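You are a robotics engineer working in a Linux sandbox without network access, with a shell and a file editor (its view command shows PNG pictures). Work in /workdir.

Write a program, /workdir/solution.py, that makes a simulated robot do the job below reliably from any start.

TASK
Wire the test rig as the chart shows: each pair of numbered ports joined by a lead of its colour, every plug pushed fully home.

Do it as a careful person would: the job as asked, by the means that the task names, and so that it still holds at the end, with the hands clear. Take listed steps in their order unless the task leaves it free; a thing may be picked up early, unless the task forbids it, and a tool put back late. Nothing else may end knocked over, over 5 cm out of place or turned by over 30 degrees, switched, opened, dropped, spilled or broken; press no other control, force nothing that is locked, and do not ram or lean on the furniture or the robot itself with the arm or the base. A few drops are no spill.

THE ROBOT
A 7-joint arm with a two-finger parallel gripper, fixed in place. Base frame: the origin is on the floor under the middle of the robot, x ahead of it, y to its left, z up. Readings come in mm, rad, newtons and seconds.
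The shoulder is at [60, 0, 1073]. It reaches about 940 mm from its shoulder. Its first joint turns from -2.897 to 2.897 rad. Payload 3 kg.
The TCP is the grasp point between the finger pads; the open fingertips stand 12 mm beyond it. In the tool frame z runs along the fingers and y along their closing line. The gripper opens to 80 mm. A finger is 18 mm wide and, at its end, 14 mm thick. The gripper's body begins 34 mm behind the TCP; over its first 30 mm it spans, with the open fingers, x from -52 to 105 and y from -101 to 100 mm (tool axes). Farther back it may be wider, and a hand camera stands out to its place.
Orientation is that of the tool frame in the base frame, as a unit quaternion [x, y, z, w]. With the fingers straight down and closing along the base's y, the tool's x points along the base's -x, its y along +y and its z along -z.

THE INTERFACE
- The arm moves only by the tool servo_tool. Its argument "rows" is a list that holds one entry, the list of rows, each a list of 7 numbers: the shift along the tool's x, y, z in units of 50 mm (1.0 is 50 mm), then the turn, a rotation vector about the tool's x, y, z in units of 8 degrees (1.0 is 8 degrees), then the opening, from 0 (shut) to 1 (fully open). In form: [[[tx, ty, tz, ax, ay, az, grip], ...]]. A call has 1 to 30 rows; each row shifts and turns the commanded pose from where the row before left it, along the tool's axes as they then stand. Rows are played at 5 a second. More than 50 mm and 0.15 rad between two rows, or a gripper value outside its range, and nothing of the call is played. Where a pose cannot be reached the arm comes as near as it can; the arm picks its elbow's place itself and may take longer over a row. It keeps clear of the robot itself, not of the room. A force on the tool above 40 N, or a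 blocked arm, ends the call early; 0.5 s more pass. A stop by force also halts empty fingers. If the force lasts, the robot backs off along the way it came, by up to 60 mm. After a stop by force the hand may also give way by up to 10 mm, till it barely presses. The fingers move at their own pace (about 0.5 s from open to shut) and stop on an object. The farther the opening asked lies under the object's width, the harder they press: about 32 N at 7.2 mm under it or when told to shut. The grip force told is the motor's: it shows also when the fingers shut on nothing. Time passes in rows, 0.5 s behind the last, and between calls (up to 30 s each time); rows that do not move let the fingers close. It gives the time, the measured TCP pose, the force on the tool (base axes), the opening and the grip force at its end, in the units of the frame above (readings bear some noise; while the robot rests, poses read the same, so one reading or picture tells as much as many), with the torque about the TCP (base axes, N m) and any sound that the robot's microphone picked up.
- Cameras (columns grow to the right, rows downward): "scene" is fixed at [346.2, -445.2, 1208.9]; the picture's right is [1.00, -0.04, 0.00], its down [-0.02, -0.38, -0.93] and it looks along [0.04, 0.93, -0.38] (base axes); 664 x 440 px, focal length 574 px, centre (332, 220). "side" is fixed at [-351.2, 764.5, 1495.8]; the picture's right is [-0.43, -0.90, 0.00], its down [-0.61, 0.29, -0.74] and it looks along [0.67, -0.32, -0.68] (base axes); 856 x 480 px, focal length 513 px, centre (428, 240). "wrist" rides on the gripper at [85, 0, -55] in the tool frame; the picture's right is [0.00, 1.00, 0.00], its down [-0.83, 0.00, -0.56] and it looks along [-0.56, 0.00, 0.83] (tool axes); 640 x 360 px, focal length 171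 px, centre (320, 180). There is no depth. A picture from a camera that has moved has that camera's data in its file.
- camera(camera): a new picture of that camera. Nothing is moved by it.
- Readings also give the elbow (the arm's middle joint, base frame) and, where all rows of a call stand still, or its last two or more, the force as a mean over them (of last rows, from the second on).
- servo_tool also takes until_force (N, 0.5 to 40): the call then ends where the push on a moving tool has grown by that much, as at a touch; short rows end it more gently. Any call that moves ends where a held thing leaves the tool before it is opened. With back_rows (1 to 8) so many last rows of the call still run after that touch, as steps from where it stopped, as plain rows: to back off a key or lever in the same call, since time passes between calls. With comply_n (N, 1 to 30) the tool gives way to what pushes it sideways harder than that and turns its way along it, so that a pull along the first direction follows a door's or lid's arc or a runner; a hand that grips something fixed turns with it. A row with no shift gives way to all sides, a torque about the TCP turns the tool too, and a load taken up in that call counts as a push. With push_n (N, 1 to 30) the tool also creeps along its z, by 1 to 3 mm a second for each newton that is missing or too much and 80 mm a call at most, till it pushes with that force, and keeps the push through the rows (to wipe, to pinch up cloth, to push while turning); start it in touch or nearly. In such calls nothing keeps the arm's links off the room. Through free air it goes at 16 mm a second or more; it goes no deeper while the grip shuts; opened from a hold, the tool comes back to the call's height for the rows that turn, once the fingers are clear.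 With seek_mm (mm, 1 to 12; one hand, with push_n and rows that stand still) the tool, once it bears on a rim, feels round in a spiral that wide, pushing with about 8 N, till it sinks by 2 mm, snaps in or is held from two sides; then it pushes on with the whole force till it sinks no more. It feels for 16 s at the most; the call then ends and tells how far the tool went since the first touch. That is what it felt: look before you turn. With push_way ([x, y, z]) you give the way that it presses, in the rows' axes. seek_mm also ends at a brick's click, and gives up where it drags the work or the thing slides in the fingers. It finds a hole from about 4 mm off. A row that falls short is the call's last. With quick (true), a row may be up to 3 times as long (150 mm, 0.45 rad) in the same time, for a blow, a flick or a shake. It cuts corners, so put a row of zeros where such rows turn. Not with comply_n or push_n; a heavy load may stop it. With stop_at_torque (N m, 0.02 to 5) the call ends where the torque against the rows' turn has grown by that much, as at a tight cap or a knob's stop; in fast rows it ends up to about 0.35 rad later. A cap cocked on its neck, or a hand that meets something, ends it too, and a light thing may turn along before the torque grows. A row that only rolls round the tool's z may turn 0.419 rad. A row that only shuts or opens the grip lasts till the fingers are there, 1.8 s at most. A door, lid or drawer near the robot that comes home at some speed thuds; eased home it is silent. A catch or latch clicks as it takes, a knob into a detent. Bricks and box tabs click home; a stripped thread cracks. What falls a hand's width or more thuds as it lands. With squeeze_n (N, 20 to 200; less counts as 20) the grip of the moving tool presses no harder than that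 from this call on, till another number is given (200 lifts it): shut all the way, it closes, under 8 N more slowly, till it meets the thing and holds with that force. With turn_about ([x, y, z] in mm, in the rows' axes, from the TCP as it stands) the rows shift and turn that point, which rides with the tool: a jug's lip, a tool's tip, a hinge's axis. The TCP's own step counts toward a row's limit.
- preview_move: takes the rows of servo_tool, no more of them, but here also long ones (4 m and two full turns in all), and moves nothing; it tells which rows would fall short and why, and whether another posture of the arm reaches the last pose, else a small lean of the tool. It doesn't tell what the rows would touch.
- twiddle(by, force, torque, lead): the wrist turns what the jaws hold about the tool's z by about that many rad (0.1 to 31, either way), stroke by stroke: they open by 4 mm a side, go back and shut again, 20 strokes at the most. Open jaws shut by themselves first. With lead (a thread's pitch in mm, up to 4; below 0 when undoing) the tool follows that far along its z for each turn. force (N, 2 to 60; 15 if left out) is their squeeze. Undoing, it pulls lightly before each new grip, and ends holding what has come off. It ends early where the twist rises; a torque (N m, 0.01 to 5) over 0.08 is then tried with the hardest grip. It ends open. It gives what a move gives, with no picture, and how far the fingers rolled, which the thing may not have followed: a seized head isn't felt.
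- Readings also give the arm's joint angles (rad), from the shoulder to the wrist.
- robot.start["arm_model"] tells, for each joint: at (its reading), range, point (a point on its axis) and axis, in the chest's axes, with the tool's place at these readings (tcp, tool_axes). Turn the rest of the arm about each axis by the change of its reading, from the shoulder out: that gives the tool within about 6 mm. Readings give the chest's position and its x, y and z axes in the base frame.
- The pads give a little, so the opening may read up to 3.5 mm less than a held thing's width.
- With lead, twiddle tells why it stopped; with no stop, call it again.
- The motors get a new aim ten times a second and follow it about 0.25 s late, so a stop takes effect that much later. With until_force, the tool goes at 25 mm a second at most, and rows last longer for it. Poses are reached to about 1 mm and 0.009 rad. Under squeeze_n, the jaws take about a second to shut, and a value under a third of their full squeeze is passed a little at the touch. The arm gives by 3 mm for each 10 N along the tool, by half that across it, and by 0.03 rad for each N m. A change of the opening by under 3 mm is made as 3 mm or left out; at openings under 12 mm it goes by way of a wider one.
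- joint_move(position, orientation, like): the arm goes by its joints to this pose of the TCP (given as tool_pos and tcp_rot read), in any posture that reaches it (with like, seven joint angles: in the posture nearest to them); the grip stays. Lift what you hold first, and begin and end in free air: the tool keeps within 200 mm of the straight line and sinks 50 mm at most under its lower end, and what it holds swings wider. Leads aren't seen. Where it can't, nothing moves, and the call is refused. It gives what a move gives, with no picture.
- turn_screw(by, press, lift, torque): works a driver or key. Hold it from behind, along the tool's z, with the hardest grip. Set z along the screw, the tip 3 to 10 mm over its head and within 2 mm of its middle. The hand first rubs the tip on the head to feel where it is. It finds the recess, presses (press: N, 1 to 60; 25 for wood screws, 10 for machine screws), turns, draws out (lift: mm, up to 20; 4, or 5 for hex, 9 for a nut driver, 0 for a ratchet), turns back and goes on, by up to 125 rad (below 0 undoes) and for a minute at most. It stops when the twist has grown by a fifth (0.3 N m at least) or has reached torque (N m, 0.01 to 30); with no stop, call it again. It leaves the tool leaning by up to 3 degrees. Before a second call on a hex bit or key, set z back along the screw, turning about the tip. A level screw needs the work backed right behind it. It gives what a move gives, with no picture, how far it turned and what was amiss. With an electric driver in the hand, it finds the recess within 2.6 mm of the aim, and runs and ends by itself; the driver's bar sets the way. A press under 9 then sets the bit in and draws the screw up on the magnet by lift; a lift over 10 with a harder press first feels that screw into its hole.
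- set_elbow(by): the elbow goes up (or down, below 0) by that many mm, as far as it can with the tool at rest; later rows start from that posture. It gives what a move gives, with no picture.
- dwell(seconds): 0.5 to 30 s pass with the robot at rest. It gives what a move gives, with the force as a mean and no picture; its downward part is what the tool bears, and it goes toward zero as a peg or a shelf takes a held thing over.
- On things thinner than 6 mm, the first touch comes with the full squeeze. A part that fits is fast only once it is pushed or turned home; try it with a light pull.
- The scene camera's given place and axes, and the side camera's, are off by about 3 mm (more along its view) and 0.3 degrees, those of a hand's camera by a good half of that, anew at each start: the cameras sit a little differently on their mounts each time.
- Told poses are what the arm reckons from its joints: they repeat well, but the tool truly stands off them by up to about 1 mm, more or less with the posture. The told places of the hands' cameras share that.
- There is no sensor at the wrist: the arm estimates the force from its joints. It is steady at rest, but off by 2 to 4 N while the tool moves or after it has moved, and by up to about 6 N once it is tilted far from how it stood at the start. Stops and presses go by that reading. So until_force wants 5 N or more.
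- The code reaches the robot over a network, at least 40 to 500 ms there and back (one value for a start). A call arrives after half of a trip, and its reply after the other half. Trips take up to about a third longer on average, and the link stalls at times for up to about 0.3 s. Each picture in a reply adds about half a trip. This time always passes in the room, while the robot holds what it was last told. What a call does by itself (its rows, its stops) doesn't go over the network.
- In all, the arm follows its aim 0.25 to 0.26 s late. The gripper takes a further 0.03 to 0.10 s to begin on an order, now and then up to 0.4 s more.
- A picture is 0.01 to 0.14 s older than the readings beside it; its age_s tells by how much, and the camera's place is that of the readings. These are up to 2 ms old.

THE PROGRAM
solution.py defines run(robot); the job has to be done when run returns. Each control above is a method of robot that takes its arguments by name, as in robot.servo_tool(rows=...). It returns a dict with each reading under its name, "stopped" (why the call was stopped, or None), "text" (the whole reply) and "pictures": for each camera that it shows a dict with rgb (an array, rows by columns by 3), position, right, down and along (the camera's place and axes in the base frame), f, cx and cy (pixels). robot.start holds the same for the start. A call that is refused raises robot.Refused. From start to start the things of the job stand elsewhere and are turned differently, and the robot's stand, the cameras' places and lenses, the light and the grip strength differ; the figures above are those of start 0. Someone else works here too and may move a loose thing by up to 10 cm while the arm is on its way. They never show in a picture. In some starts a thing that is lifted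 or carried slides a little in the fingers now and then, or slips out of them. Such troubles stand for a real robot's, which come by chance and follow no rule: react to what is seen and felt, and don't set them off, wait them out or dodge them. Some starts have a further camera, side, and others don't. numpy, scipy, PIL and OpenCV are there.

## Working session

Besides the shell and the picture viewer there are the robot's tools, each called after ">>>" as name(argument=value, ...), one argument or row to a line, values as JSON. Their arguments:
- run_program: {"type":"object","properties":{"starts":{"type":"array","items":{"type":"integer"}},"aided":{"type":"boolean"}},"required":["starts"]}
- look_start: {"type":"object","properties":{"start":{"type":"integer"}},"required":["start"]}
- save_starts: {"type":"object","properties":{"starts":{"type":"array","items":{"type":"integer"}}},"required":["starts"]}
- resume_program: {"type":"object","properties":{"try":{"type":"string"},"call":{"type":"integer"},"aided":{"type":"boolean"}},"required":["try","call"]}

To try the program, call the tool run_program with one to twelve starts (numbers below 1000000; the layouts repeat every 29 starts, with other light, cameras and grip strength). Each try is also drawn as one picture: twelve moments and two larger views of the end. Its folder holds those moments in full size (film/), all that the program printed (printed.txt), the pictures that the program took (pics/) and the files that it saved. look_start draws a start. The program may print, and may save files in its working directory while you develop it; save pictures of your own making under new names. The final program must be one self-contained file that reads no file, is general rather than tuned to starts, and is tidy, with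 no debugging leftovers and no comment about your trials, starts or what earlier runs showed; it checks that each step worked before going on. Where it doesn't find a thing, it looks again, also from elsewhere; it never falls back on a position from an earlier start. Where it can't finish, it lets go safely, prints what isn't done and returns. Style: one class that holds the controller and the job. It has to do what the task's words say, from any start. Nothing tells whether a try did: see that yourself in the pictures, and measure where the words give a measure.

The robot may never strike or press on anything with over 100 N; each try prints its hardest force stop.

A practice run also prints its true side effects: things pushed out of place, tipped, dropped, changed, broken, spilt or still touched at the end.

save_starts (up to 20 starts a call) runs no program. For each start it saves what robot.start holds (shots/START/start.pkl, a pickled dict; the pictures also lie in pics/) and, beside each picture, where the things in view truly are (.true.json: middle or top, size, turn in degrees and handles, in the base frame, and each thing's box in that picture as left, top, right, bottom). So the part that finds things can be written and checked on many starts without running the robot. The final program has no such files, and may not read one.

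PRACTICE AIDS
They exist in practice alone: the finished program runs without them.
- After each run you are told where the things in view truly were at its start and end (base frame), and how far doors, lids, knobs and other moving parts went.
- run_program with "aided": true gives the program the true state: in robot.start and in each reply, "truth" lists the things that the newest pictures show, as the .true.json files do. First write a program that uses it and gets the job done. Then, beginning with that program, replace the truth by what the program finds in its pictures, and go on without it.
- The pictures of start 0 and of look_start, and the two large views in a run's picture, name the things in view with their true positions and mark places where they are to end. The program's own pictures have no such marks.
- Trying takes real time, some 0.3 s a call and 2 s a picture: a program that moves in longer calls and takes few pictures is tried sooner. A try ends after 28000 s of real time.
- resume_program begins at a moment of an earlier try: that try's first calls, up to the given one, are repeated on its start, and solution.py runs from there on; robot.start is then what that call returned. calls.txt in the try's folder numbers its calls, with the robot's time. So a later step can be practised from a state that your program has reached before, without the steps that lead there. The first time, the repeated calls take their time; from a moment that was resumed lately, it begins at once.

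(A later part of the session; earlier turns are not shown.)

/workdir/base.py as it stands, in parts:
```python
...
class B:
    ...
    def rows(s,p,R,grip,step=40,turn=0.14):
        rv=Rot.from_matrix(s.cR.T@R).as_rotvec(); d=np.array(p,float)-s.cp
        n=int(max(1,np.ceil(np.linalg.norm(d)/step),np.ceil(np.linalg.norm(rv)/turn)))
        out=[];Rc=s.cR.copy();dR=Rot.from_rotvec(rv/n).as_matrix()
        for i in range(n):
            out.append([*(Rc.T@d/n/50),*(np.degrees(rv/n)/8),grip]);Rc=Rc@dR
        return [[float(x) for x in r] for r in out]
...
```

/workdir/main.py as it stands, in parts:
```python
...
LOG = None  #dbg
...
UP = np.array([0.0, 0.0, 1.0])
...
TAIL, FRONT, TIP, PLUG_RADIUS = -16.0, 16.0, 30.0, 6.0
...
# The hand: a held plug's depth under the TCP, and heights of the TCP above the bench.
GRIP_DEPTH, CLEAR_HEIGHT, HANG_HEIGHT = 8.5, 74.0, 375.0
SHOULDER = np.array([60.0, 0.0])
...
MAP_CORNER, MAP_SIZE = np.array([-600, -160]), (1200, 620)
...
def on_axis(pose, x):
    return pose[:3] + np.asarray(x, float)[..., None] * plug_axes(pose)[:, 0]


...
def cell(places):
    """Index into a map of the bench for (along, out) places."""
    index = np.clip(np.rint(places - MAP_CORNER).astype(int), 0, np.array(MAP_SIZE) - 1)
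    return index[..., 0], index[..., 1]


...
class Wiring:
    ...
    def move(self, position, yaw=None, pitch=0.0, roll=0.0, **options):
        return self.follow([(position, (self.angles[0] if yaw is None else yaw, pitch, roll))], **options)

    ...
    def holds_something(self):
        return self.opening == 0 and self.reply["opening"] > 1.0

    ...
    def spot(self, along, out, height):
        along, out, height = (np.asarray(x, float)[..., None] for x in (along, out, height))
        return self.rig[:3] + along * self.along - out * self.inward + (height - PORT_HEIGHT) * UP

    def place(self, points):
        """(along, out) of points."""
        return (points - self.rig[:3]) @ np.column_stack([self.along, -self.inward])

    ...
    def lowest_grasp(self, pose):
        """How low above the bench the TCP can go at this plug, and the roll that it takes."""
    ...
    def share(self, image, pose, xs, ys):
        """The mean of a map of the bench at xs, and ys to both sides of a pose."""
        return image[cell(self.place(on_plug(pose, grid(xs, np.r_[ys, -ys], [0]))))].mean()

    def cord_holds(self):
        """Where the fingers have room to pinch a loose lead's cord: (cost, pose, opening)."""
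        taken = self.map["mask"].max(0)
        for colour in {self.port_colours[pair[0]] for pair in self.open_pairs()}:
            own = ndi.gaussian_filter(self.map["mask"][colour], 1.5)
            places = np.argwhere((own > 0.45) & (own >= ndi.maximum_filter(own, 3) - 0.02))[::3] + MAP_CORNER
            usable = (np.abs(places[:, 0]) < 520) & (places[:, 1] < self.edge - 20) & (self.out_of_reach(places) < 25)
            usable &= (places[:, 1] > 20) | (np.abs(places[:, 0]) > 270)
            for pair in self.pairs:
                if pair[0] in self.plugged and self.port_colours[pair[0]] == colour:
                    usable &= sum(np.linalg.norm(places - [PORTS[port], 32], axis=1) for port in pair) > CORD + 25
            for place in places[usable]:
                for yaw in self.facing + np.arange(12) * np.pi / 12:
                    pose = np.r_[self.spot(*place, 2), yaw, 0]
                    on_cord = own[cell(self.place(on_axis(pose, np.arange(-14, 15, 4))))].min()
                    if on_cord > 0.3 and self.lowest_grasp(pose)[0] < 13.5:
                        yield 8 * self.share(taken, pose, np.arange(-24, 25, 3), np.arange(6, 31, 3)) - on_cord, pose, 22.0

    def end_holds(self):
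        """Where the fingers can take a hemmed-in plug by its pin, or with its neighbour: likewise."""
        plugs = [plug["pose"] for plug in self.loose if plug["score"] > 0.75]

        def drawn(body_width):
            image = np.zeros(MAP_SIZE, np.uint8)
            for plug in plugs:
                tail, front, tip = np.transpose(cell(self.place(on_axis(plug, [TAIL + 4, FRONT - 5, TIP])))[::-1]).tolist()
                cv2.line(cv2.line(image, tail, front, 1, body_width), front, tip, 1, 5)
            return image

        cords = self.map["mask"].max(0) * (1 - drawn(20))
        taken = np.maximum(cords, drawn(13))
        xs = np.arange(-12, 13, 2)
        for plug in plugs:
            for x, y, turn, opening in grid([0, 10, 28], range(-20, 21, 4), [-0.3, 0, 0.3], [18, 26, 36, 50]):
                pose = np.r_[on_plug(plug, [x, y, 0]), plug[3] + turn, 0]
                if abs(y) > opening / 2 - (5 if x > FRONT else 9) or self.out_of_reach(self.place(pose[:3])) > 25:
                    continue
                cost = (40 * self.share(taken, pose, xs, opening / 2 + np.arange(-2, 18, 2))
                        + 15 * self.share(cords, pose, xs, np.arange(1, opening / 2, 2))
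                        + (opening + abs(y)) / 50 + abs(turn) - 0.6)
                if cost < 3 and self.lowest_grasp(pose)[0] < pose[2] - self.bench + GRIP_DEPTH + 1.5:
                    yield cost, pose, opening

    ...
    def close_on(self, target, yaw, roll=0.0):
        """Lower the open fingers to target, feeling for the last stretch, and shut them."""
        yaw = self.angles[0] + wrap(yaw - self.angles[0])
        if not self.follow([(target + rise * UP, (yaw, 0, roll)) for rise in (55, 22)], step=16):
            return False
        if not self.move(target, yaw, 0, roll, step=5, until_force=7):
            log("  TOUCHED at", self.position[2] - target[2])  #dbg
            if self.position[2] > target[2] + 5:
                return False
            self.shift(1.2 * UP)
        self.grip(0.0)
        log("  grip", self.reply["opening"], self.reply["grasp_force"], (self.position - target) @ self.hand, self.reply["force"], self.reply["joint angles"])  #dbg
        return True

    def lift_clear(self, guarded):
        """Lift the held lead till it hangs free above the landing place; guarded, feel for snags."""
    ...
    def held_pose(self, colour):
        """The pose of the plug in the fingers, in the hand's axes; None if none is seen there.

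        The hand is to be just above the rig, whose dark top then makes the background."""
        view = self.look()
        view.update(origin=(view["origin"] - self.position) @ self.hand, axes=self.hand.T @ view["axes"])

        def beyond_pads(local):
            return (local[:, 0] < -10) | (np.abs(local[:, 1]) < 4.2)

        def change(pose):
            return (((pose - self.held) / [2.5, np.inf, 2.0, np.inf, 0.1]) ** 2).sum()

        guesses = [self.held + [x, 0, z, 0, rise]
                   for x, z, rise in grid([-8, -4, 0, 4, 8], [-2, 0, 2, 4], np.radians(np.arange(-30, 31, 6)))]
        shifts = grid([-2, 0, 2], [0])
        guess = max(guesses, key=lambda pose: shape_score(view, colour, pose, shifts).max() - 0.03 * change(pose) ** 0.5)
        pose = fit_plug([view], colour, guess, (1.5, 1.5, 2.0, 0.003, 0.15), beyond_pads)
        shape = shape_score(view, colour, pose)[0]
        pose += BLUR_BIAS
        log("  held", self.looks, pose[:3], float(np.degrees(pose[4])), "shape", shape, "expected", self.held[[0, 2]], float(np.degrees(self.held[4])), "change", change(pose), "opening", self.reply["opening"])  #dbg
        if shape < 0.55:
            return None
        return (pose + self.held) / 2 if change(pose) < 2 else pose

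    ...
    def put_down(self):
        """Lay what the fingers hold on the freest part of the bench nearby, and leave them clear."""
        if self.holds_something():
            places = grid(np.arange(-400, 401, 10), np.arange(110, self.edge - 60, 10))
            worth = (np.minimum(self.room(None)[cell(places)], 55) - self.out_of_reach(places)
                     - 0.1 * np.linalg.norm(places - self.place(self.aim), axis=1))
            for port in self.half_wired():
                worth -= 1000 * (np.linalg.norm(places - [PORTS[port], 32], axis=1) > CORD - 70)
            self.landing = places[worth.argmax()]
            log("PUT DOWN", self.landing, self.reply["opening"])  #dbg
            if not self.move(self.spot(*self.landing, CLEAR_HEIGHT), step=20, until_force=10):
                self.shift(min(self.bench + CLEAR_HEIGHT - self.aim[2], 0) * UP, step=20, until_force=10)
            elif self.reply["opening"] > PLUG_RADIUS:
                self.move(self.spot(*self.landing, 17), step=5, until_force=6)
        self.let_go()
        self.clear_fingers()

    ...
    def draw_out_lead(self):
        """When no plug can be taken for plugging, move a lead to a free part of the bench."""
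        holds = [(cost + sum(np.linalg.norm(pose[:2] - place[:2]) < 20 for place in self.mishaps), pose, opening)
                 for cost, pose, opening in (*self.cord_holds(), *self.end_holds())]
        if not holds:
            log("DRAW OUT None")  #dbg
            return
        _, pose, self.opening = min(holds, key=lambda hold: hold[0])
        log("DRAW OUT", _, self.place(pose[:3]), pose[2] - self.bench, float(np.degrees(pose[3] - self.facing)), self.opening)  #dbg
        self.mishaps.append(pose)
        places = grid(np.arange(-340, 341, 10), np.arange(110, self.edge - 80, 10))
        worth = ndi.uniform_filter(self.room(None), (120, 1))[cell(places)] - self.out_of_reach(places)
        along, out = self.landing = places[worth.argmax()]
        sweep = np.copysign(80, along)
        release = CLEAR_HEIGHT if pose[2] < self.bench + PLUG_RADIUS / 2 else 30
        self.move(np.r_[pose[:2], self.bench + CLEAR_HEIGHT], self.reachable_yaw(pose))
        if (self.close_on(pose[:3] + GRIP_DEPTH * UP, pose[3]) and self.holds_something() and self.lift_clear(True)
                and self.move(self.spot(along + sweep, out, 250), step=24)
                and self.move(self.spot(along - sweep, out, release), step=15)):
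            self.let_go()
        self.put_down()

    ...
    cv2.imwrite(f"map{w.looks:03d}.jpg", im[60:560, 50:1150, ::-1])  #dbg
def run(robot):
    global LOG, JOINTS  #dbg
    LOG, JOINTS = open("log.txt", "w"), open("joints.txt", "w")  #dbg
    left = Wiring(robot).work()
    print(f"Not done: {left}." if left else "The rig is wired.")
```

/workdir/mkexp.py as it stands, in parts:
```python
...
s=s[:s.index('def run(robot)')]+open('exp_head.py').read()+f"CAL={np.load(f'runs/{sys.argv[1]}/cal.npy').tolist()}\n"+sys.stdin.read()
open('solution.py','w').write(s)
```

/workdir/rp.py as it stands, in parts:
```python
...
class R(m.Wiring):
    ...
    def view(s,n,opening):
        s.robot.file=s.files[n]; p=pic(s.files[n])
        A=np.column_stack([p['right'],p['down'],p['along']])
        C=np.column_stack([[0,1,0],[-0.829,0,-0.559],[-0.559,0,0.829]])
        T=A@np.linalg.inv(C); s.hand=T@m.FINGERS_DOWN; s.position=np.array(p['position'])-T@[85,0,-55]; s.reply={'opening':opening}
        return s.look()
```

```bash
cd /workdir; for s in 1 3 13; do echo == $s; grep -n "passed its limit" runs/024_start$s/joints.txt | cut -c1-140; t=$(grep "passed its limit" runs/024_start$s/joints.txt | head -1 | cut -d' ' -f1); grep -B3 -A2 "^$t " runs/024_start$s/joints.txt | cut -c1-170; done; grep -h -B3 -A3 "DRAW OUT \[" runs/024_start{1,3}/log.txt | cut -c1-330
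```

```text
== 1
425:1226.5 [322.0, 352.0, 752.0] [0.82, 0.44, 0.07, 2.54, -0.17, 0.16, -0.51] 22.0 [-0.2, -1.4, 1.1] stopped in row 5: the force on the tool
1216.6 [562.0, 176.0, 906.0] [0.51, 0.32, -0.14, 2.06, -0.09, 1.04, -0.37] 0.0 [-0.8, 0.0, 2.7] None []
1222.9 [321.0, 352.0, 812.0] [0.78, 0.24, 0.13, 2.59, -0.11, 0.32, -0.56] 22.0 [-0.5, -1.8, 1.7] None []
1224.6 [322.0, 353.0, 770.0] [0.81, 0.38, 0.09, 2.56, -0.16, 0.21, -0.52] 22.0 [-0.8, -2.2, 4.0] None []
1226.5 [322.0, 352.0, 752.0] [0.82, 0.44, 0.07, 2.54, -0.17, 0.16, -0.51] 22.0 [-0.2, -1.4, 1.1] stopped in row 5: the force on the tool passed its limit at 40 N (the rea
1227.5 [322.0, 352.0, 753.0] [0.82, 0.44, 0.07, 2.55, -0.17, 0.16, -0.52] 22.0 [-1.5, -2.0, 0.4] None []
1228.8 [322.0, 352.0, 753.0] [0.82, 0.44, 0.07, 2.55, -0.17, 0.16, -0.52] 2.6 [-1.5, -1.8, 0.5] None []
== 3
384:934.5 [396.0, -51.0, 753.0] [-0.2, 0.33, -0.01, 2.84, -0.23, -0.03, -1.03] 22.0 [0.3, 0.7, 0.4] stopped in row 5: the force on the tool 
925.2 [472.0, -171.0, 907.0] [-0.33, 0.11, -0.03, 2.36, -0.12, 0.96, -0.27] 0.0 [0.2, 0.7, -0.8] None []
931.3 [394.0, -50.0, 814.0] [-0.26, 0.06, 0.1, 2.91, -0.04, 0.18, -1.17] 22.0 [-0.1, 0.6, -0.2] None []
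932.7 [396.0, -51.0, 771.0] [-0.26, 0.25, 0.04, 2.86, -0.22, 0.04, -1.04] 22.0 [0.6, 1.1, -1.0] None []
934.5 [396.0, -51.0, 753.0] [-0.2, 0.33, -0.01, 2.84, -0.23, -0.03, -1.03] 22.0 [0.3, 0.7, 0.4] stopped in row 5: the force on the tool passed its limit at 40 N (the read
935.3 [396.0, -51.0, 754.0] [-0.21, 0.33, -0.0, 2.84, -0.23, -0.02, -1.03] 22.0 [-0.5, 1.4, -1.0] None []
936.3 [396.0, -51.0, 754.0] [-0.21, 0.33, -0.0, 2.84, -0.23, -0.02, -1.03] 1.9 [-0.5, 1.3, -0.9] None []
== 13
503:1210.0 [208.0, 489.0, 764.0] [1.0, 0.52, 0.23, 2.31, -0.34, 0.34, -2.28] 18.9 [0.9, -0.1, -0.3] stopped in row 5: the force on the tool 
1204.6 [226.0, 422.0, 813.0] [0.86, 0.28, 0.29, 2.54, -0.26, 0.34, -2.33] 29.9 [1.2, -1.4, 1.2] None []
1206.1 [190.0, 472.0, 814.0] [0.99, 0.35, 0.28, 2.42, -0.24, 0.4, -2.24] 29.9 [0.1, -0.6, 1.0] None []
1208.3 [209.0, 490.0, 778.0] [0.98, 0.48, 0.25, 2.32, -0.32, 0.37, -2.3] 18.9 [-0.4, 0.2, -0.3] None []
1210.0 [208.0, 489.0, 764.0] [1.0, 0.52, 0.23, 2.31, -0.34, 0.34, -2.28] 18.9 [0.9, -0.1, -0.3] stopped in row 5: the force on the tool passed its limit at 40 N (the read
1210.8 [208.0, 489.0, 764.0] [1.0, 0.52, 0.23, 2.31, -0.34, 0.34, -2.28] 18.9 [0.8, 0.0, -0.3] None []
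1212.0 [208.0, 489.0, 815.0] [0.93, 0.39, 0.31, 2.35, -0.28, 0.44, -2.33] 18.9 [0.9, -0.8, 0.9] None []
  press 30 out 15.98 [-29.69, 0.81, 3.51]  snap
survey 159 1216.6 edge 287.0 loose 2 [('g', -47, 132, 0.97, 1.2, 324), ('g', -45, 105, 0.8, 1.2, 324)]
options []
DRAW OUT [6.0, 217.0]
  TOUCHED at 3.39
  grip 2.6 26.9 [0.2, -1.08, 3.89] [-1.5, -1.8, 0.5] [0.822, 0.435, 0.073, 2.546, -0.169, 0.162, -0.515]
elbow 1.0 [0.72, -0.04, 0.2, 2.52, 0.01, 0.67, -0.65] [0.72, -0.04, 0.2, 2.52, 0.01, 0.67, -0.65] [0.13, -0.12, -0.39] 1.3 None
--
elbow 1.0 [-0.04, 0.11, -0.32, 2.37, -0.08, 0.96, -0.3] [-0.33, 0.11, -0.03, 2.36, -0.12, 0.96, -0.27] [0.17, 0.4, 0.1] 1.5 None
survey 119 925.2 edge 287.0 loose 2 [('g', 86, 190, 1.0, 1.1, 320), ('g', 101, 181, 0.96, 1.1, 320)]
options []
DRAW OUT [179.0, 247.0]
  TOUCHED at 2.94
  grip 1.9 28.3 [0.12, -0.46, 3.84] [-0.5, 1.3, -0.9] [-0.206, 0.326, -0.005, 2.838, -0.23, -0.024, -1.026]
elbow 1.0 [-0.34, -0.3, 0.22, 2.79, 0.11, 0.65, -1.26] [0.44, -0.34, -0.62, 2.78, -0.32, 0.67, -0.95] [-0.6, 0.54, -0.04] 2.2 None
```

```bash
cd /workdir && python - <<'EOF'
s=open('main.py').read()
s=s.replace("if not self.move(target, yaw, 0, roll, step=5, until_force=7):","if not self.move(target, yaw, 0, roll, step=2, until_force=7):")
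s=s.replace("self.move(self.spot(*self.landing, 17), step=5, until_force=6)","self.move(self.spot(*self.landing, 17), step=3, until_force=6)")
open('main.py','w').write(s)
open('solution.py','w').write(s[:s.index('def run(robot)')]+open('faulty.py').read())
t=open('sm.py').read(); print(t)
EOF
python -m py_compile solution.py; python -c "print([n%29 for n in (31,62,35,36,37,38)])"
```

```text
import sys,glob,re,numpy as np
for d in sorted(glob.glob(f'/workdir/runs/{sys.argv[1]}_*'),key=lambda d:int(d.split('start')[1])):
    try: L=open(d+'/log.txt').read().splitlines()
    except Exception: print(d,'nolog');continue
    seeks=[l for l in L if l.startswith('  seek')]
    dts=[float(re.search(r'dt ([\d.]+)',l)[1]) for l in seeks]
    g=[float(l.split()[2]) for l in L if l.startswith('  grip')]
    gaps=[-float(re.search(r'\[(-?[\d.]+)',l)[1]) for l in L if l.startswith('  port')][-14:]
    p=[l for l in L if l.startswith('  press')]
    print('==',d.split('/')[-1],L[-1][:40],'| seeks',len(seeks),'snap@seek',sum('snap' in l for l in seeks),'dt',np.round(np.median(dts),1) if dts else '',max(dts,default=0),'p30',sum('press 30' in l for l in p),'grip',np.median(g) if g else '','gaps',min(gaps,default=0),max(gaps,default=0))
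    if len(sys.argv)>2: continue
    n=0
    for l in L:
        if (re.search(r'[A-Z]{4}',l) or (l.startswith('OFF') and np.linalg.norm(eval(re.search(r'\[.*?\]',l)[0]))>5)) and not l.startswith(('END','PUT')):
            n+=1
            if n<=24: print('    ',l[:150])
    if n>24: print('     ...',n)

[2, 4, 6, 7, 8, 9]
```

>>> run_program(
  starts=[31,62,35,36,37,38],
)

```text
start 31: the program ran to its end; ended at 1526 s after 774 calls; force stops 2, the hardest at 47 N; side effects: none; picture: runs/026_start31/film.png
truly, at the start (base frame, mm): red lead middle [240.0, 595.0, 744.0]; red plug middle [297.0, 528.0, 746.0], turned 54.0 degrees; red plug middle [334.0, 548.0, 746.0], turned -174.0 degrees; red lead middle [629.0, 275.0, 743.0]; red plug middle [532.0, 272.0, 746.0], turned -129.0 degrees; red plug middle [540.0, 313.0, 746.0], turned 91.0 degrees; blue lead middle [158.0, 608.0, 743.0]; blue plug middle [178.0, 507.0, 746.0], turned 134.0 degrees; blue plug middle [217.0, 524.0, 746.0], turned 137.0 degrees; green lead middle [429.0, 363.0, 743.0]; green plug middle [327.0, 376.0, 746.0], turned -162.0 degrees; green plug middle [341.0, 415.0, 746.0], turned 146.0 degrees; blue lead middle [792.0, 251.0, 743.0]; blue plug middle [692.0, 275.0, 746.0], turned -124.0 degrees; blue plug middle [710.0, 313.0, 746.0], turned 171.0 degrees; red lead middle [176.0, 697.0, 743.0]
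truly, at the end (base frame, mm): red lead middle [276.0, 612.0, 757.0]; red plug middle [333.0, 634.0, 766.0], turned -87.0 degrees; red plug middle [361.0, 606.0, 766.0], turned -56.0 degrees; red lead middle [518.0, 318.0, 750.0]; red plug middle [566.0, 401.0, 766.0], turned 128.0 degrees; red plug middle [594.0, 372.0, 766.0], turned 57.0 degrees; blue lead middle [372.0, 487.0, 766.0]; blue plug middle [453.0, 514.0, 767.0], turned -46.0 degrees; blue plug middle [382.0, 585.0, 766.0], turned -39.0 degrees; green lead middle [419.0, 452.0, 767.0]; green plug middle [404.0, 564.0, 766.0], turned 134.0 degrees; green plug middle [524.0, 444.0, 766.0], turned 134.0 degrees; blue lead middle [442.0, 400.0, 755.0]; blue plug middle [545.0, 422.0, 766.0], turned -175.0 degrees; blue plug middle [474.0, 493.0, 766.0], turned 135.0 degrees; red lead middle [325.0, 545.0, 756.0]
wired

start 62: the program ran to its end; ended at 1226 s after 611 calls; force stops 0; side effects: none; picture: runs/026_start62/film.png
truly, at the start (base frame, mm): red lead middle [97.0, 638.0, 743.0]; red plug middle [137.0, 555.0, 746.0], turned 56.0 degrees; red plug middle [177.0, 569.0, 746.0], turned -176.0 degrees; red lead middle [499.0, 303.0, 744.0]; red plug middle [401.0, 322.0, 746.0], turned 117.0 degrees; red plug middle [415.0, 361.0, 746.0], turned 143.0 degrees; blue lead middle [153.0, 723.0, 743.0]; blue plug middle [206.0, 635.0, 746.0], turned 155.0 degrees; blue plug middle [237.0, 664.0, 746.0], turned 156.0 degrees; green lead middle [237.0, 392.0, 743.0]; green plug middle [162.0, 462.0, 746.0], turned 162.0 degrees; green plug middle [197.0, 486.0, 746.0], turned 110.0 degrees; blue lead middle [566.0, 380.0, 743.0]; blue plug middle [465.0, 394.0,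 746.0], turned 167.0 degrees; blue plug middle [477.0, 435.0, 746.0], turned 154.0 degrees; red lead middle [67.0, 736.0, 743.0]
truly, at the end (base frame, mm): red lead middle [234.0, 624.0, 752.0]; red plug middle [262.0, 705.0, 766.0], turned 99.0 degrees; red plug middle [290.0, 676.0, 766.0], turned -168.0 degrees; red lead middle [448.0, 386.0, 752.0]; red plug middle [524.0, 443.0, 766.0], turned -43.0 degrees; red plug middle [496.0, 472.0, 766.0], turned -51.0 degrees; blue lead middle [283.0, 550.0, 760.0]; blue plug middle [312.0, 655.0, 766.0], turned 77.0 degrees; blue plug middle [383.0, 585.0, 766.0], turned 136.0 degrees; green lead middle [392.0, 536.0, 749.0]; green plug middle [453.0, 514.0, 766.0], turned -45.0 degrees; green plug middle [333.0, 634.0, 766.0], turned -20.0 degrees; blue lead middle [404.0, 519.0, 753.0]; blue plug middle [474.0, 493.0, 766.0], turned 141.0 degrees; blue plug middle [404.0, 563.0, 766.0], turned -48.0 degrees; red lead middle [239.0, 609.0, 759.0]
wired

start 35: the program ran to its end; ended at 1178 s after 589 calls; force stops 0; side effects: none; picture: runs/026_start35/film.png
truly, at the start (base frame, mm): red lead middle [216.0, 651.0, 745.0]; red plug middle [213.0, 549.0, 746.0], turned 10.0 degrees; red plug middle [254.0, 554.0, 746.0], turned 13.0 degrees; red lead middle [501.0, 225.0, 743.0]; red plug middle [457.0, 318.0, 746.0], turned 22.0 degrees; red plug middle [498.0, 327.0, 746.0], turned -170.0 degrees; blue lead middle [230.0, 663.0, 746.0]; blue plug middle [315.0, 605.0, 746.0], turned -50.0 degrees; blue plug middle [330.0, 644.0, 746.0], turned 60.0 degrees; green lead middle [330.0, 395.0, 743.0]; green plug middle [251.0, 461.0, 746.0], turned 165.0 degrees; green plug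 middle [284.0, 487.0, 746.0], turned 113.0 degrees; blue lead middle [610.0, 278.0, 743.0]; blue plug middle [558.0, 367.0, 746.0], turned 137.0 degrees; blue plug middle [598.0, 381.0, 746.0], turned 123.0 degrees; red lead middle [177.0, 725.0, 745.0]
truly, at the end (base frame, mm): red lead middle [497.0, 419.0, 761.0]; red plug middle [496.0, 542.0, 766.0], turned 110.0 degrees; red plug middle [616.0, 422.0, 766.0], turned -54.0 degrees; red lead middle [528.0, 422.0, 763.0]; red plug middle [595.0, 443.0, 766.0], turned 135.0 degrees; red plug middle [566.0, 472.0, 766.0], turned -44.0 degrees; blue lead middle [356.0, 548.0, 759.0]; blue plug middle [453.0, 585.0, 766.0], turned 125.0 degrees; blue plug middle [383.0, 655.0, 766.0], turned 136.0 degrees; green lead middle [421.0, 534.0, 760.0]; green plug middle [404.0, 634.0, 766.0], turned -45.0 degrees; green plug middle [524.0, 514.0, 766.0], turned -37.0 degrees; blue lead middle [444.0, 469.0, 752.0]; blue plug middle [545.0, 493.0, 766.0], turned 132.0 degrees; blue plug middle [474.0, 563.0, 766.0], turned -36.0 degrees; red lead middle [320.0, 595.0, 752.0]
wired

start 36: the program ran to its end; ended at 1294 s after 697 calls; force stops 1, the hardest at 40 N; side effects: none; picture: runs/026_start36/film.png
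truly, at the start (base frame, mm): red lead middle [83.0, 600.0, 743.0]; red plug middle [164.0, 537.0, 746.0], turned 109.0 degrees; red plug middle [182.0, 574.0, 746.0], turned 122.0 degrees; red lead middle [530.0, 369.0, 743.0]; red plug middle [443.0, 424.0, 746.0], turned 92.0 degrees; red plug middle [473.0, 454.0, 746.0], turned 104.0 degrees; blue lead middle [165.0, 679.0, 743.0]; blue plug middle [242.0, 610.0, 746.0], turned 168.0 degrees; blue plug middle [263.0, 647.0, 746.0], turned 170.0 degrees; green lead middle [335.0, 408.0, 743.0]; green plug middle [255.0, 473.0, 746.0], turned 166.0 degrees; green plug middle [287.0, 500.0, 746.0], turned 114.0 degrees; blue lead middle [608.0, 259.0, 743.0]; blue plug middle [557.0, 349.0, 746.0], turned -79.0 degrees; blue plug middle [598.0, 362.0, 746.0], turned 125.0 degrees; red lead middle [68.0, 720.0, 743.0]
truly, at the end (base frame, mm): red lead middle [423.0, 415.0, 755.0]; red plug middle [425.0, 542.0, 766.0], turned 114.0 degrees; red plug middle [545.0, 422.0, 766.0], turned 136.0 degrees; red lead middle [211.0, 669.0, 755.0]; red plug middle [262.0, 705.0, 766.0], turned -45.0 degrees; red plug middle [290.0, 677.0, 766.0], turned -45.0 degrees; blue lead middle [286.0, 622.0, 763.0]; blue plug middle [382.0, 585.0, 766.0], turned -45.0 degrees; blue plug middle [311.0, 655.0, 766.0], turned 134.0 degrees; green lead middle [328.0, 511.0, 751.0]; green plug middle [333.0, 634.0, 766.0], turned 123.0 degrees; green plug middle [453.0, 514.0, 766.0], turned -11.0 degrees; blue lead middle [369.0, 479.0, 761.0]; blue plug middle [403.0, 563.0, 766.0], turned 135.0 degrees; blue plug middle [474.0, 493.0, 766.0], turned -36.0 degrees; red lead middle [248.0, 611.0, 754.0]
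wired

start 37: the program ran to its end; ended at 1249 s after 679 calls; force stops 0; side effects: none; picture: runs/026_start37/film.png
truly, at the start (base frame, mm): red lead middle [397.0, 542.0, 743.0]; red plug middle [398.0, 439.0, 746.0], turned 58.0 degrees; red plug middle [439.0, 448.0, 746.0], turned 71.0 degrees; red lead middle [534.0, -48.0, 743.0]; red plug middle [547.0, 54.0, 746.0], turned 29.0 degrees; red plug middle [587.0, 40.0, 746.0], turned 39.0 degrees; blue lead middle [478.0, 422.0, 743.0]; blue plug middle [462.0, 319.0, 746.0], turned 96.0 degrees; blue plug middle [503.0, 324.0, 746.0], turned 91.0 degrees; green lead middle [364.0, 110.0, 742.0]; green plug middle [408.0, 203.0, 746.0], turned 41.0 degrees; green plug middle [442.0, 178.0, 746.0], turned -32.0 degrees; blue lead middle [636.0, -201.0, 743.0]; blue plug middle [572.0, -120.0, 746.0], turned 145.0 degrees; blue plug middle [610.0, -102.0, 746.0], turned 131.0 degrees; red lead middle [577.0, 544.0, 743.0]
truly, at the end (base frame, mm): red lead middle [565.0, 305.0, 767.0]; red plug middle [633.0, 223.0, 766.0], turned -92.0 degrees; red plug middle [634.0, 393.0, 766.0], turned -91.0 degrees; red lead middle [537.0, 26.0, 756.0]; red plug middle [634.0, -7.0, 766.0], turned 88.0 degrees; red plug middle [634.0, 33.0, 766.0], turned 91.0 degrees; blue lead middle [562.0, 263.0, 765.0]; blue plug middle [634.0, 293.0, 766.0], turned -90.0 degrees; blue plug middle [634.0, 193.0, 766.0], turned -84.0 degrees; green lead middle [607.0, 158.0, 768.0]; green plug middle [634.0, 263.0, 766.0], turned 76.0 degrees; green plug middle [634.0, 93.0, 766.0], turned -90.0 degrees; blue lead middle [537.0, 113.0, 751.0]; blue plug middle [634.0, 163.0, 766.0], turned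 -90.0 degrees; blue plug middle [634.0, 63.0, 766.0], turned 87.0 degrees; red lead middle [541.0, 356.0, 756.0]
wired

start 38: the program ran to its end; ended at 1231 s after 585 calls; force stops 0; side effects: none; picture: runs/026_start38/film.png
truly, at the start (base frame, mm): red lead middle [489.0, -40.0, 743.0]; red plug middle [430.0, -124.0, 746.0], turned 22.0 degrees; red plug middle [468.0, -141.0, 746.0], turned 35.0 degrees; red lead middle [132.0, -391.0, 743.0]; red plug middle [193.0, -308.0, 746.0], turned 5.0 degrees; red plug middle [221.0, -340.0, 746.0], turned 21.0 degrees; blue lead middle [572.0, -111.0, 743.0]; blue plug middle [520.0, -197.0, 746.0], turned 74.0 degrees; blue plug middle [558.0, -215.0, 746.0], turned 108.0 degrees; green lead middle [322.0, -254.0, 743.0]; green plug middle [379.0, -168.0, 746.0], turned 82.0 degrees; green plug middle [408.0, -198.0, 746.0], turned 30.0 degrees; blue lead middle [258.0, -520.0, 743.0]; blue plug middle [297.0, -425.0, 746.0], turned 85.0 degrees; blue plug middle [332.0, -448.0, 746.0], turned 71.0 degrees; red lead middle [681.0, -78.0, 743.0]
truly, at the end (base frame, mm): red lead middle [319.0, -395.0, 757.0]; red plug middle [436.0, -389.0, 766.0], turned -145.0 degrees; red plug middle [316.0, -510.0, 766.0], turned 70.0 degrees; red lead middle [506.0, -212.0, 755.0]; red plug middle [500.0, -326.0, 766.0], turned 174.0 degrees; red plug middle [620.0, -206.0, 766.0], turned 41.0 degrees; blue lead middle [450.0, -252.0, 752.0]; blue plug middle [549.0, -276.0, 766.0], turned 37.0 degrees; blue plug middle [479.0, -347.0, 766.0], turned -16.0 degrees; green lead middle [416.0, -303.0, 752.0]; green plug middle [408.0, -418.0, 766.0], turned -101.0 degrees; green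 plug middle [528.0, -298.0, 766.0], turned -124.0 degrees; blue lead middle [353.0, -335.0, 750.0]; blue plug middle [457.0, -368.0, 766.0], turned 47.0 degrees; blue plug middle [387.0, -439.0, 766.0], turned -141.0 degrees; red lead middle [297.0, -476.0, 767.0]
wired
```

```bash
cd /workdir && sed -i "s/not l.startswith(('END','PUT'))/not l.startswith(('END','PUT','elbow')) and 'injected' not in l and not l.startswith('FAILED first')/" sm.py && python sm.py 026 | cut -c1-170; for s in 31 36; do echo == $s; grep -B2 -A1 "passed its limit" runs/026_start$s/joints.txt | cut -c1-150; done
```

```text
== 026_start31 END 1525.7 [] | seeks 16 snap@seek 3 dt 9.1 18.1 p30 0 grip 43.9 gaps -0.07 1.38
     SLIP lift_clear first 319.9 [-142.75, 120.87] 233.65 0.0
     SLIP insert second 427.0 [14.98, 34.39] 46.25 0.0
     FAILED second 8
     mate COST 5.41
       TOUCHED at 23.53
     FAILED second 8
     mate COST 7.47
       TOUCHED at 21.66
     FAILED second 8
     UNPLUG 11 [2.7, 0.5, -1.9] 10.7 None
     SLIP lay_out second 533.3 [340.51, 79.95] 320.45 0.0
     SLIP lift_clear first 583.0 [309.18, 91.46] 271.55 0.0
       TOUCHED at 8.55
       TOUCHED at 7.67
       TOUCHED at 4.46
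     STOP 1061.9 stopped in row 1: the force on the tool passed its limit at 47 N (the readings are from after the stop); the commanded pose is now the mea
     DRAW OUT -0.67 [-131.0, 226.0] 2.0 165.0 22.0
       TOUCHED at 1.85
     SLIP insert second 1364.8 [-145.4, 34.46] 48.35 0.0
     FAILED second 3
     mate COST 5.63
     STOP 1385.7 stopped in row 1: the force on the tool passed its limit at 40 N (the readings are from after the stop); the commanded pose is now the mea
     FAILED second 3
     mate COST 10.81
     ... 26
== 026_start35 END 1177.9 [] | seeks 14 snap@seek 1 dt 8.0 17.8 p30 3 grip 44.0 gaps -0.02 0.95
     SLIP lay_out first 413.3 [-349.5, 100.18] 320.17 0.0
       TOUCHED at 1.07
     DRAW OUT -0.82 [225.0, 225.0] 2.0 60.0 22.0
     SLIP insert first 868.1 [144.88, 34.68] 79.07 0.0
     SLIP lift_clear first 916.5 [301.06, 165.59] 356.57 0.0
     SLIP lift_clear first 947.0 [263.42, 197.81] 114.97 0.0
     SLIP lay_out first 1003.9 [217.71, 28.64] 130.67 0.0
     FAILED second 12
== 026_start36 END 1294.1 [] | seeks 14 snap@seek 3 dt 7.6 17.8 p30 2 grip 41.0 gaps -0.09 0.73
     SLIP lift_clear first 61.0 [150.3, 126.26] 351.92 0.0
     SLIP lift_clear first 218.3 [218.01, 113.24] 375.22 0.0
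     SLIP lift_clear first 278.0 [326.56, 111.8] 375.52 0.0
     SLIP lift_clear first 447.8 [-176.04, 129.6] 374.72 0.0
     OFF 507.1 [7.41, -8.51, -0.18] [1.529, 0.977, 0.288, 0.459, -0.239, 1.719, 0.887] [1.0, -0.8, 1.0]
     SLIP lift_clear first 623.6 [-185.26, 185.3] 257.82 0.0
       TOUCHED at 9.85
     pick: NOT THERE 116
     DRAW OUT -0.88 [-120.0, 176.0] 2.0 90.0 22.0
       TOUCHED at 2.32
     DRAW OUT -0.84 [129.0, 199.0] 2.0 105.0 22.0
       TOUCHED at 2.42
== 026_start37 END 1248.6 [] | seeks 15 snap@seek 3 dt 8.7 10.7 p30 4 grip 33.0 gaps -0.69 1.72
     SLIP lay_out first 158.9 [80.15, 150.45] 348.12 0.0
     SLIP lift_clear first 388.8 [-266.45, 234.4] 100.12 0.0
     SLIP lift_clear first 425.7 [320.38, 206.96] 188.32 0.0
     SLIP lift_clear first 464.3 [89.27, 200.73] 154.52 0.0
     SLIP lift_clear first 502.6 [71.25, 193.47] 154.52 0.0
       TOUCHED at 8.32
     OFF 685.5 [-3.48, -6.02, 0.02] [0.911, 0.923, -0.059, 0.539, 0.044, 1.681, 0.89] [-2.0, 0.0, 1.0]
       TOUCHED at 8.62
     DRAW OUT -0.75 [107.0, 199.0] 2.0 45.0 22.0
     DRAW OUT -0.72 [457.0, 218.0] 2.0 75.0 22.0
       TOUCHED at 2.32
     mate COST 4.21
       TOUCHED at 15.02
     FAILED second 14
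     mate COST 7.69
       TOUCHED at 10.05
     FAILED second 14
     mate COST 12.26
     FAILED mate 9
     UNPLUG 9 [-0.1, -0.4, 1.1] 11.2 None
     mate COST 2.32
== 026_start38 END 1230.1 [] | seeks 14 snap@seek 2 dt 7.6 10.7 p30 2 grip 44.0 gaps -0.1 1.4
     SLIP lift_clear first 183.1 [-155.75, 92.03] 62.8 0.0
     SLIP lift_clear first 367.7 [208.08, 129.67] 375.9 0.0
     SLIP lift_clear first 426.5 [419.84, 100.92] 372.9 0.0
     SLIP insert first 625.4 [185.55, 34.93] 80.1 0.0
     SLIP lay_out first 708.0 [174.65, 25.04] 132.8 0.0
== 026_start62 END 1225.8 [] | seeks 15 snap@seek 3 dt 7.2 17.9 p30 0 grip 38.849999999999994 gaps -0.26 1.09
     SLIP insert second 262.1 [13.97, 33.93] 79.22 0.0
     FAILED second 8
     mate COST 21.73
     FAILED mate 11
     UNPLUG 11 [1.5, -0.4, -0.3] 10.9 None
     SLIP insert second 372.3 [-2.93, 87.17] 84.12 0.0
     FAILED second 8
     mate COST 5.09
     SLIP insert second 653.5 [222.43, 65.5] 85.92 0.0
     FAILED second 13
     mate COST 2.64
     SLIP lift_clear first 859.3 [-175.41, 190.6] 191.32 0.0
       TOUCHED at 6.32
     SLIP lift_clear first 961.7 [-251.34, 123.56] 257.02 0.0
     OFF 1150.3 [5.28, -8.05, -0.28] [1.606, 0.962, 0.014, 0.469, -0.016, 1.71, 0.853] [0.9, -1.3, 0.3]
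== 31
1059.8 [668.0, 185.0, 760.0] [0.2, 0.75, 0.1, 1.84, -0.13, 0.56, -1.53] 18.9 [0.7, 1.8, -1.2] stopped in row 12: the force on the tool changed by as m
1060.7 [667.0, 184.0, 760.0] [0.2, 0.74, 0.1, 1.85, -0.13, 0.56, -1.53] 18.9 [0.8, 2.1, -1.8] None []
1061.9 [668.0, 184.0, 765.0] [0.2, 0.74, 0.1, 1.85, -0.13, 0.56, -1.53] 0.0 [1.2, 1.2, 5.1] stopped in row 1: the force on the tool passed its limit a
1063.0 [668.0, 184.0, 762.0] [0.2, 0.74, 0.1, 1.85, -0.13, 0.56, -1.53] 18.1 [2.4, 2.0, -0.7] None []
--
1381.8 [333.0, 591.0, 777.0] [1.3, 0.74, -0.18, 1.8, 0.3, 0.59, 0.34] 21.5 [2.3, 0.6, -0.2] None []
1384.7 [333.0, 591.0, 756.0] [1.31, 0.79, -0.18, 1.79, 0.34, 0.56, 0.32] 21.5 [4.1, 0.6, 1.4] None []
1385.7 [333.0, 591.0, 756.0] [1.31, 0.79, -0.18, 1.78, 0.34, 0.56, 0.32] 13.7 [2.1, 1.0, -0.1] stopped in row 1: the force on the tool passed its limi
1386.6 [333.0, 591.0, 756.0] [1.3, 0.79, -0.17, 1.79, 0.34, 0.55, 0.31] 20.4 [2.1, 1.8, 0.1] None []
== 36
898.8 [348.0, 350.0, 814.0] [0.3, 0.31, 0.51, 2.53, -0.43, 0.37, -1.43] 22.1 [-1.4, -0.9, -0.8] None []
900.2 [349.0, 350.0, 772.0] [0.4, 0.44, 0.38, 2.48, -0.58, 0.29, -1.32] 22.1 [0.1, 0.6, -0.3] None []
903.0 [349.0, 350.0, 753.0] [0.44, 0.49, 0.32, 2.46, -0.63, 0.25, -1.28] 22.1 [-0.7, -0.7, 2.2] stopped in row 11: the force on the tool passed its li
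903.8 [349.0, 350.0, 753.0] [0.44, 0.49, 0.32, 2.47, -0.63, 0.25, -1.28] 22.1 [-0.3, 0.1, -0.3] None []
```

```bash
cd /workdir && python - <<'EOF'
s=open('main.py').read()
s=s.replace("GRIP_DEPTH, CLEAR_HEIGHT, HANG_HEIGHT = 8.5, 74.0, 375.0","GRIP_DEPTH, PINCH_HEIGHT, CLEAR_HEIGHT, HANG_HEIGHT = 8.5, 13.6, 74.0, 375.0")
s=s.replace("self.lowest_grasp(pose)[0] < 13.5:","self.lowest_grasp(pose)[0] < PINCH_HEIGHT:")
s=s.replace('''        if (self.close_on(pose[:3] + GRIP_DEPTH * UP, pose[3]) and self.holds_something() and self.lift_clear(True)
''','''        target = np.r_[pose[:2], max(pose[2] + GRIP_DEPTH, self.bench + PINCH_HEIGHT)]
        if (self.close_on(target, pose[3]) and self.holds_something() and self.lift_clear(True)
''')
open('main.py','w').write(s)
EOF
grep -v '#dbg' main.py > final.py; awk 'length>120{print FILENAME":"NR": "$0}' final.py; python -m pyflakes final.py 2>&1 | head; python -m pycodestyle --max-line-length=120 final.py 2>&1 | head -20; tail -12 final.py; wc -l final.py
```

```text
final.py:299:     return other is not plug and other["score"] > 0.8 and ((np.abs(local[:, 0]) < 12) & (np.abs(local[:, 1]) < 28)).any()
final.py:698:             warp = cv2.getPerspectiveTransform(np.float32(pixels), np.float32(foot + corners - MAP_CORNER)[:, ::-1].copy())
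final.py:699:             distance = np.hypot(np.hypot(along - np.float32(foot[0]), np.float32(height))[:, None], out - np.float32(foot[1]))
final.py:700:             better = (cv2.warpPerspective(view["free"], warp, MAP_SIZE[::-1]) > 0.99) & (distance < np.minimum(nearest, 2 * height))
final.py:883:                         yield 8 * self.share(taken, pose, np.arange(-24, 25, 3), np.arange(6, 31, 3)) - on_cord, pose, 22.0
final.py:892:                 tail, front, tip = np.transpose(cell(self.place(on_axis(plug, [TAIL + 4, FRONT - 5, TIP])))[::-1]).tolist()
final.py:1005:         guess = max(guesses, key=lambda pose: shape_score(view, colour, pose, shifts).max() - 0.03 * change(pose) ** 0.5)
python3.13: No module named pyflakes
python3.13: No module named pycodestyle
        except self.robot.Refused as refusal:
            print(f"A move was refused: {refusal}")
            self.put_down()
        self.rise()
        self.opening = 80.0
        self.move(self.spot(0, 170, 260), self.facing)
        return ", ".join(f"{a + 1}-{b + 1} not joined" for a, b in self.open_pairs())


def run(robot):
    left = Wiring(robot).work()
    print(f"Not done: {left}." if left else "The rig is wired.")
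1259 final.py
```

```bash
cd /workdir && python - <<'EOF'
s=open('main.py').read()
def rep(a,b):
    global s
    assert s.count(a)==1,a
    s=s.replace(a,b)
rep('''    return other is not plug and other["score"] > 0.8 and ((np.abs(local[:, 0]) < 12) & (np.abs(local[:, 1]) < 28)).any()
''','''    return other is not plug and other["score"] > 0.8 and (np.abs(local[:, :2]) < [12, 28]).all(1).any()
''')
rep('''            warp = cv2.getPerspectiveTransform(np.float32(pixels), np.float32(foot + corners - MAP_CORNER)[:, ::-1].copy())
            distance = np.hypot(np.hypot(along - np.float32(foot[0]), np.float32(height))[:, None], out - np.float32(foot[1]))
            better = (cv2.warpPerspective(view["free"], warp, MAP_SIZE[::-1]) > 0.99) & (distance < np.minimum(nearest, 2 * height))
''','''            cells = (foot + corners - MAP_CORNER)[:, ::-1].copy()
            warp = cv2.getPerspectiveTransform(np.float32(pixels), np.float32(cells))
            distance = np.hypot(np.hypot(along - float(foot[0]), float(height))[:, None], out - float(foot[1]))
            shown = cv2.warpPerspective(view["free"], warp, MAP_SIZE[::-1]) > 0.99
            better = shown & (distance < np.minimum(nearest, 2 * height))
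''')
rep('''                        yield 8 * self.share(taken, pose, np.arange(-24, 25, 3), np.arange(6, 31, 3)) - on_cord, pose, 22.0
''','''                        beside = self.share(taken, pose, np.arange(-24, 25, 3), np.arange(6, 31, 3))
                        yield 8 * beside - on_cord, pose, 22.0
''')
rep('''                tail, front, tip = np.transpose(cell(self.place(on_axis(plug, [TAIL + 4, FRONT - 5, TIP])))[::-1]).tolist()
''','''                rows, columns = cell(self.place(on_axis(plug, [TAIL + 4, FRONT - 5, TIP])))
                tail, front, tip = zip(columns.tolist(), rows.tolist())
''')
rep('''        def change(pose):
            return (((pose - self.held) / [2.5, np.inf, 2.0, np.inf, 0.1]) ** 2).sum()
''','''        def change(pose):
            return np.linalg.norm((pose - self.held) / [2.5, np.inf, 2.0, np.inf, 0.1])
''')
rep("0.03 * change(pose) ** 0.5)","0.03 * change(pose))")
rep("if change(pose) < 2 else pose","if change(pose) < 1.4 else pose")
rep('''"""Where the fingers can take a hemmed-in plug by its pin, or with its neighbour: likewise."""''','''"""Where a hemmed-in plug can be taken by its pin or with its neighbour: (cost, pose, opening)."""''')
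open('main.py','w').write(s)
EOF
grep -v '#dbg' main.py > final.py; awk 'length>120{print FILENAME":"NR": "$0}' final.py
python - <<'EOF'
import ast,re,collections
src=open('/workdir/final.py').read(); t=ast.parse(src)
names=collections.Counter(re.findall(r'[A-Za-z_]\w*',src))
for n in ast.walk(t):
    if isinstance(n,ast.FunctionDef):
        if names[n.name]<2: print('unused fn',n.name)
        st={x.id for x in ast.walk(n) if isinstance(x,ast.Name) and isinstance(x.ctx,ast.Store)}|{a.arg for a in n.args.args}
        ld={x.id for x in ast.walk(n) if isinstance(x,ast.Name) and isinstance(x.ctx,ast.Load)}
        if st-ld-{'_','self'}: print(n.name,st-ld)
    if isinstance(n,ast.Name) and n.id.isupper() and names[n.id]<2: print('unused const',n.id)
    if isinstance(n,ast.Attribute) and isinstance(n.ctx,ast.Store) and names[n.attr]<2: print('unused attr',n.attr)
print(re.findall(r'log\(|LOG|open\(|dbg|imwrite|np\.load',src))
EOF
grep -n "#" final.py | cut -c1-130; sed -n 10,22p final.py
```

```text
unused fn __init__
[]
21:# The rig: port centres along its face, from its middle, port 1 first.
26:# A plug, along its axis from the middle of its body, and the cord between two plugs.
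33:# Blur rounds off the tail of a plug that is seen in the fingers; this much of its pose is lost.
36:# The hand: a held plug's depth under the TCP, and heights of the TCP above the bench.
41:# The map of the bench has 1 mm cells; this is the (along, out) of its first cell.
45:# -------------------------------------------------------------------- geometry
104:# -------------------------------------------------------------------- pictures
371:    # ----------------------------------------------------------------- the arm
462:    # -------------------------------------------------------------- the camera
496:    # ----------------------------------------------------------------- the rig
648:    # --------------------------------------------------------------- the leads
914:    # ---------------------------------------------------------------- handling
1145:    # ----------------------------------------------------------------- the job
import cv2
import numpy as np
from scipy import ndimage as ndi
from scipy.optimize import least_squares
from scipy.signal import find_peaks
from scipy.spatial.transform import Rotation

COLOURS = ("red", "green", "blue")
UP = np.array([0.0, 0.0, 1.0])
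FINGERS_DOWN = np.diag([-1.0, 1.0, -1.0])

# The rig: port centres along its face, from its middle, port 1 first.
PORTS = np.cumsum([0, 30, 40, 30, 30, 40, 30, 30, 30, 40, 30, 30, 40, 30.0]) - 215
```

```bash
cd /workdir && cp final.py solution.py && python -m py_compile solution.py && md5sum solution.py
```

```text
be46037a609002f3f52818bcd25e0306  solution.py
```

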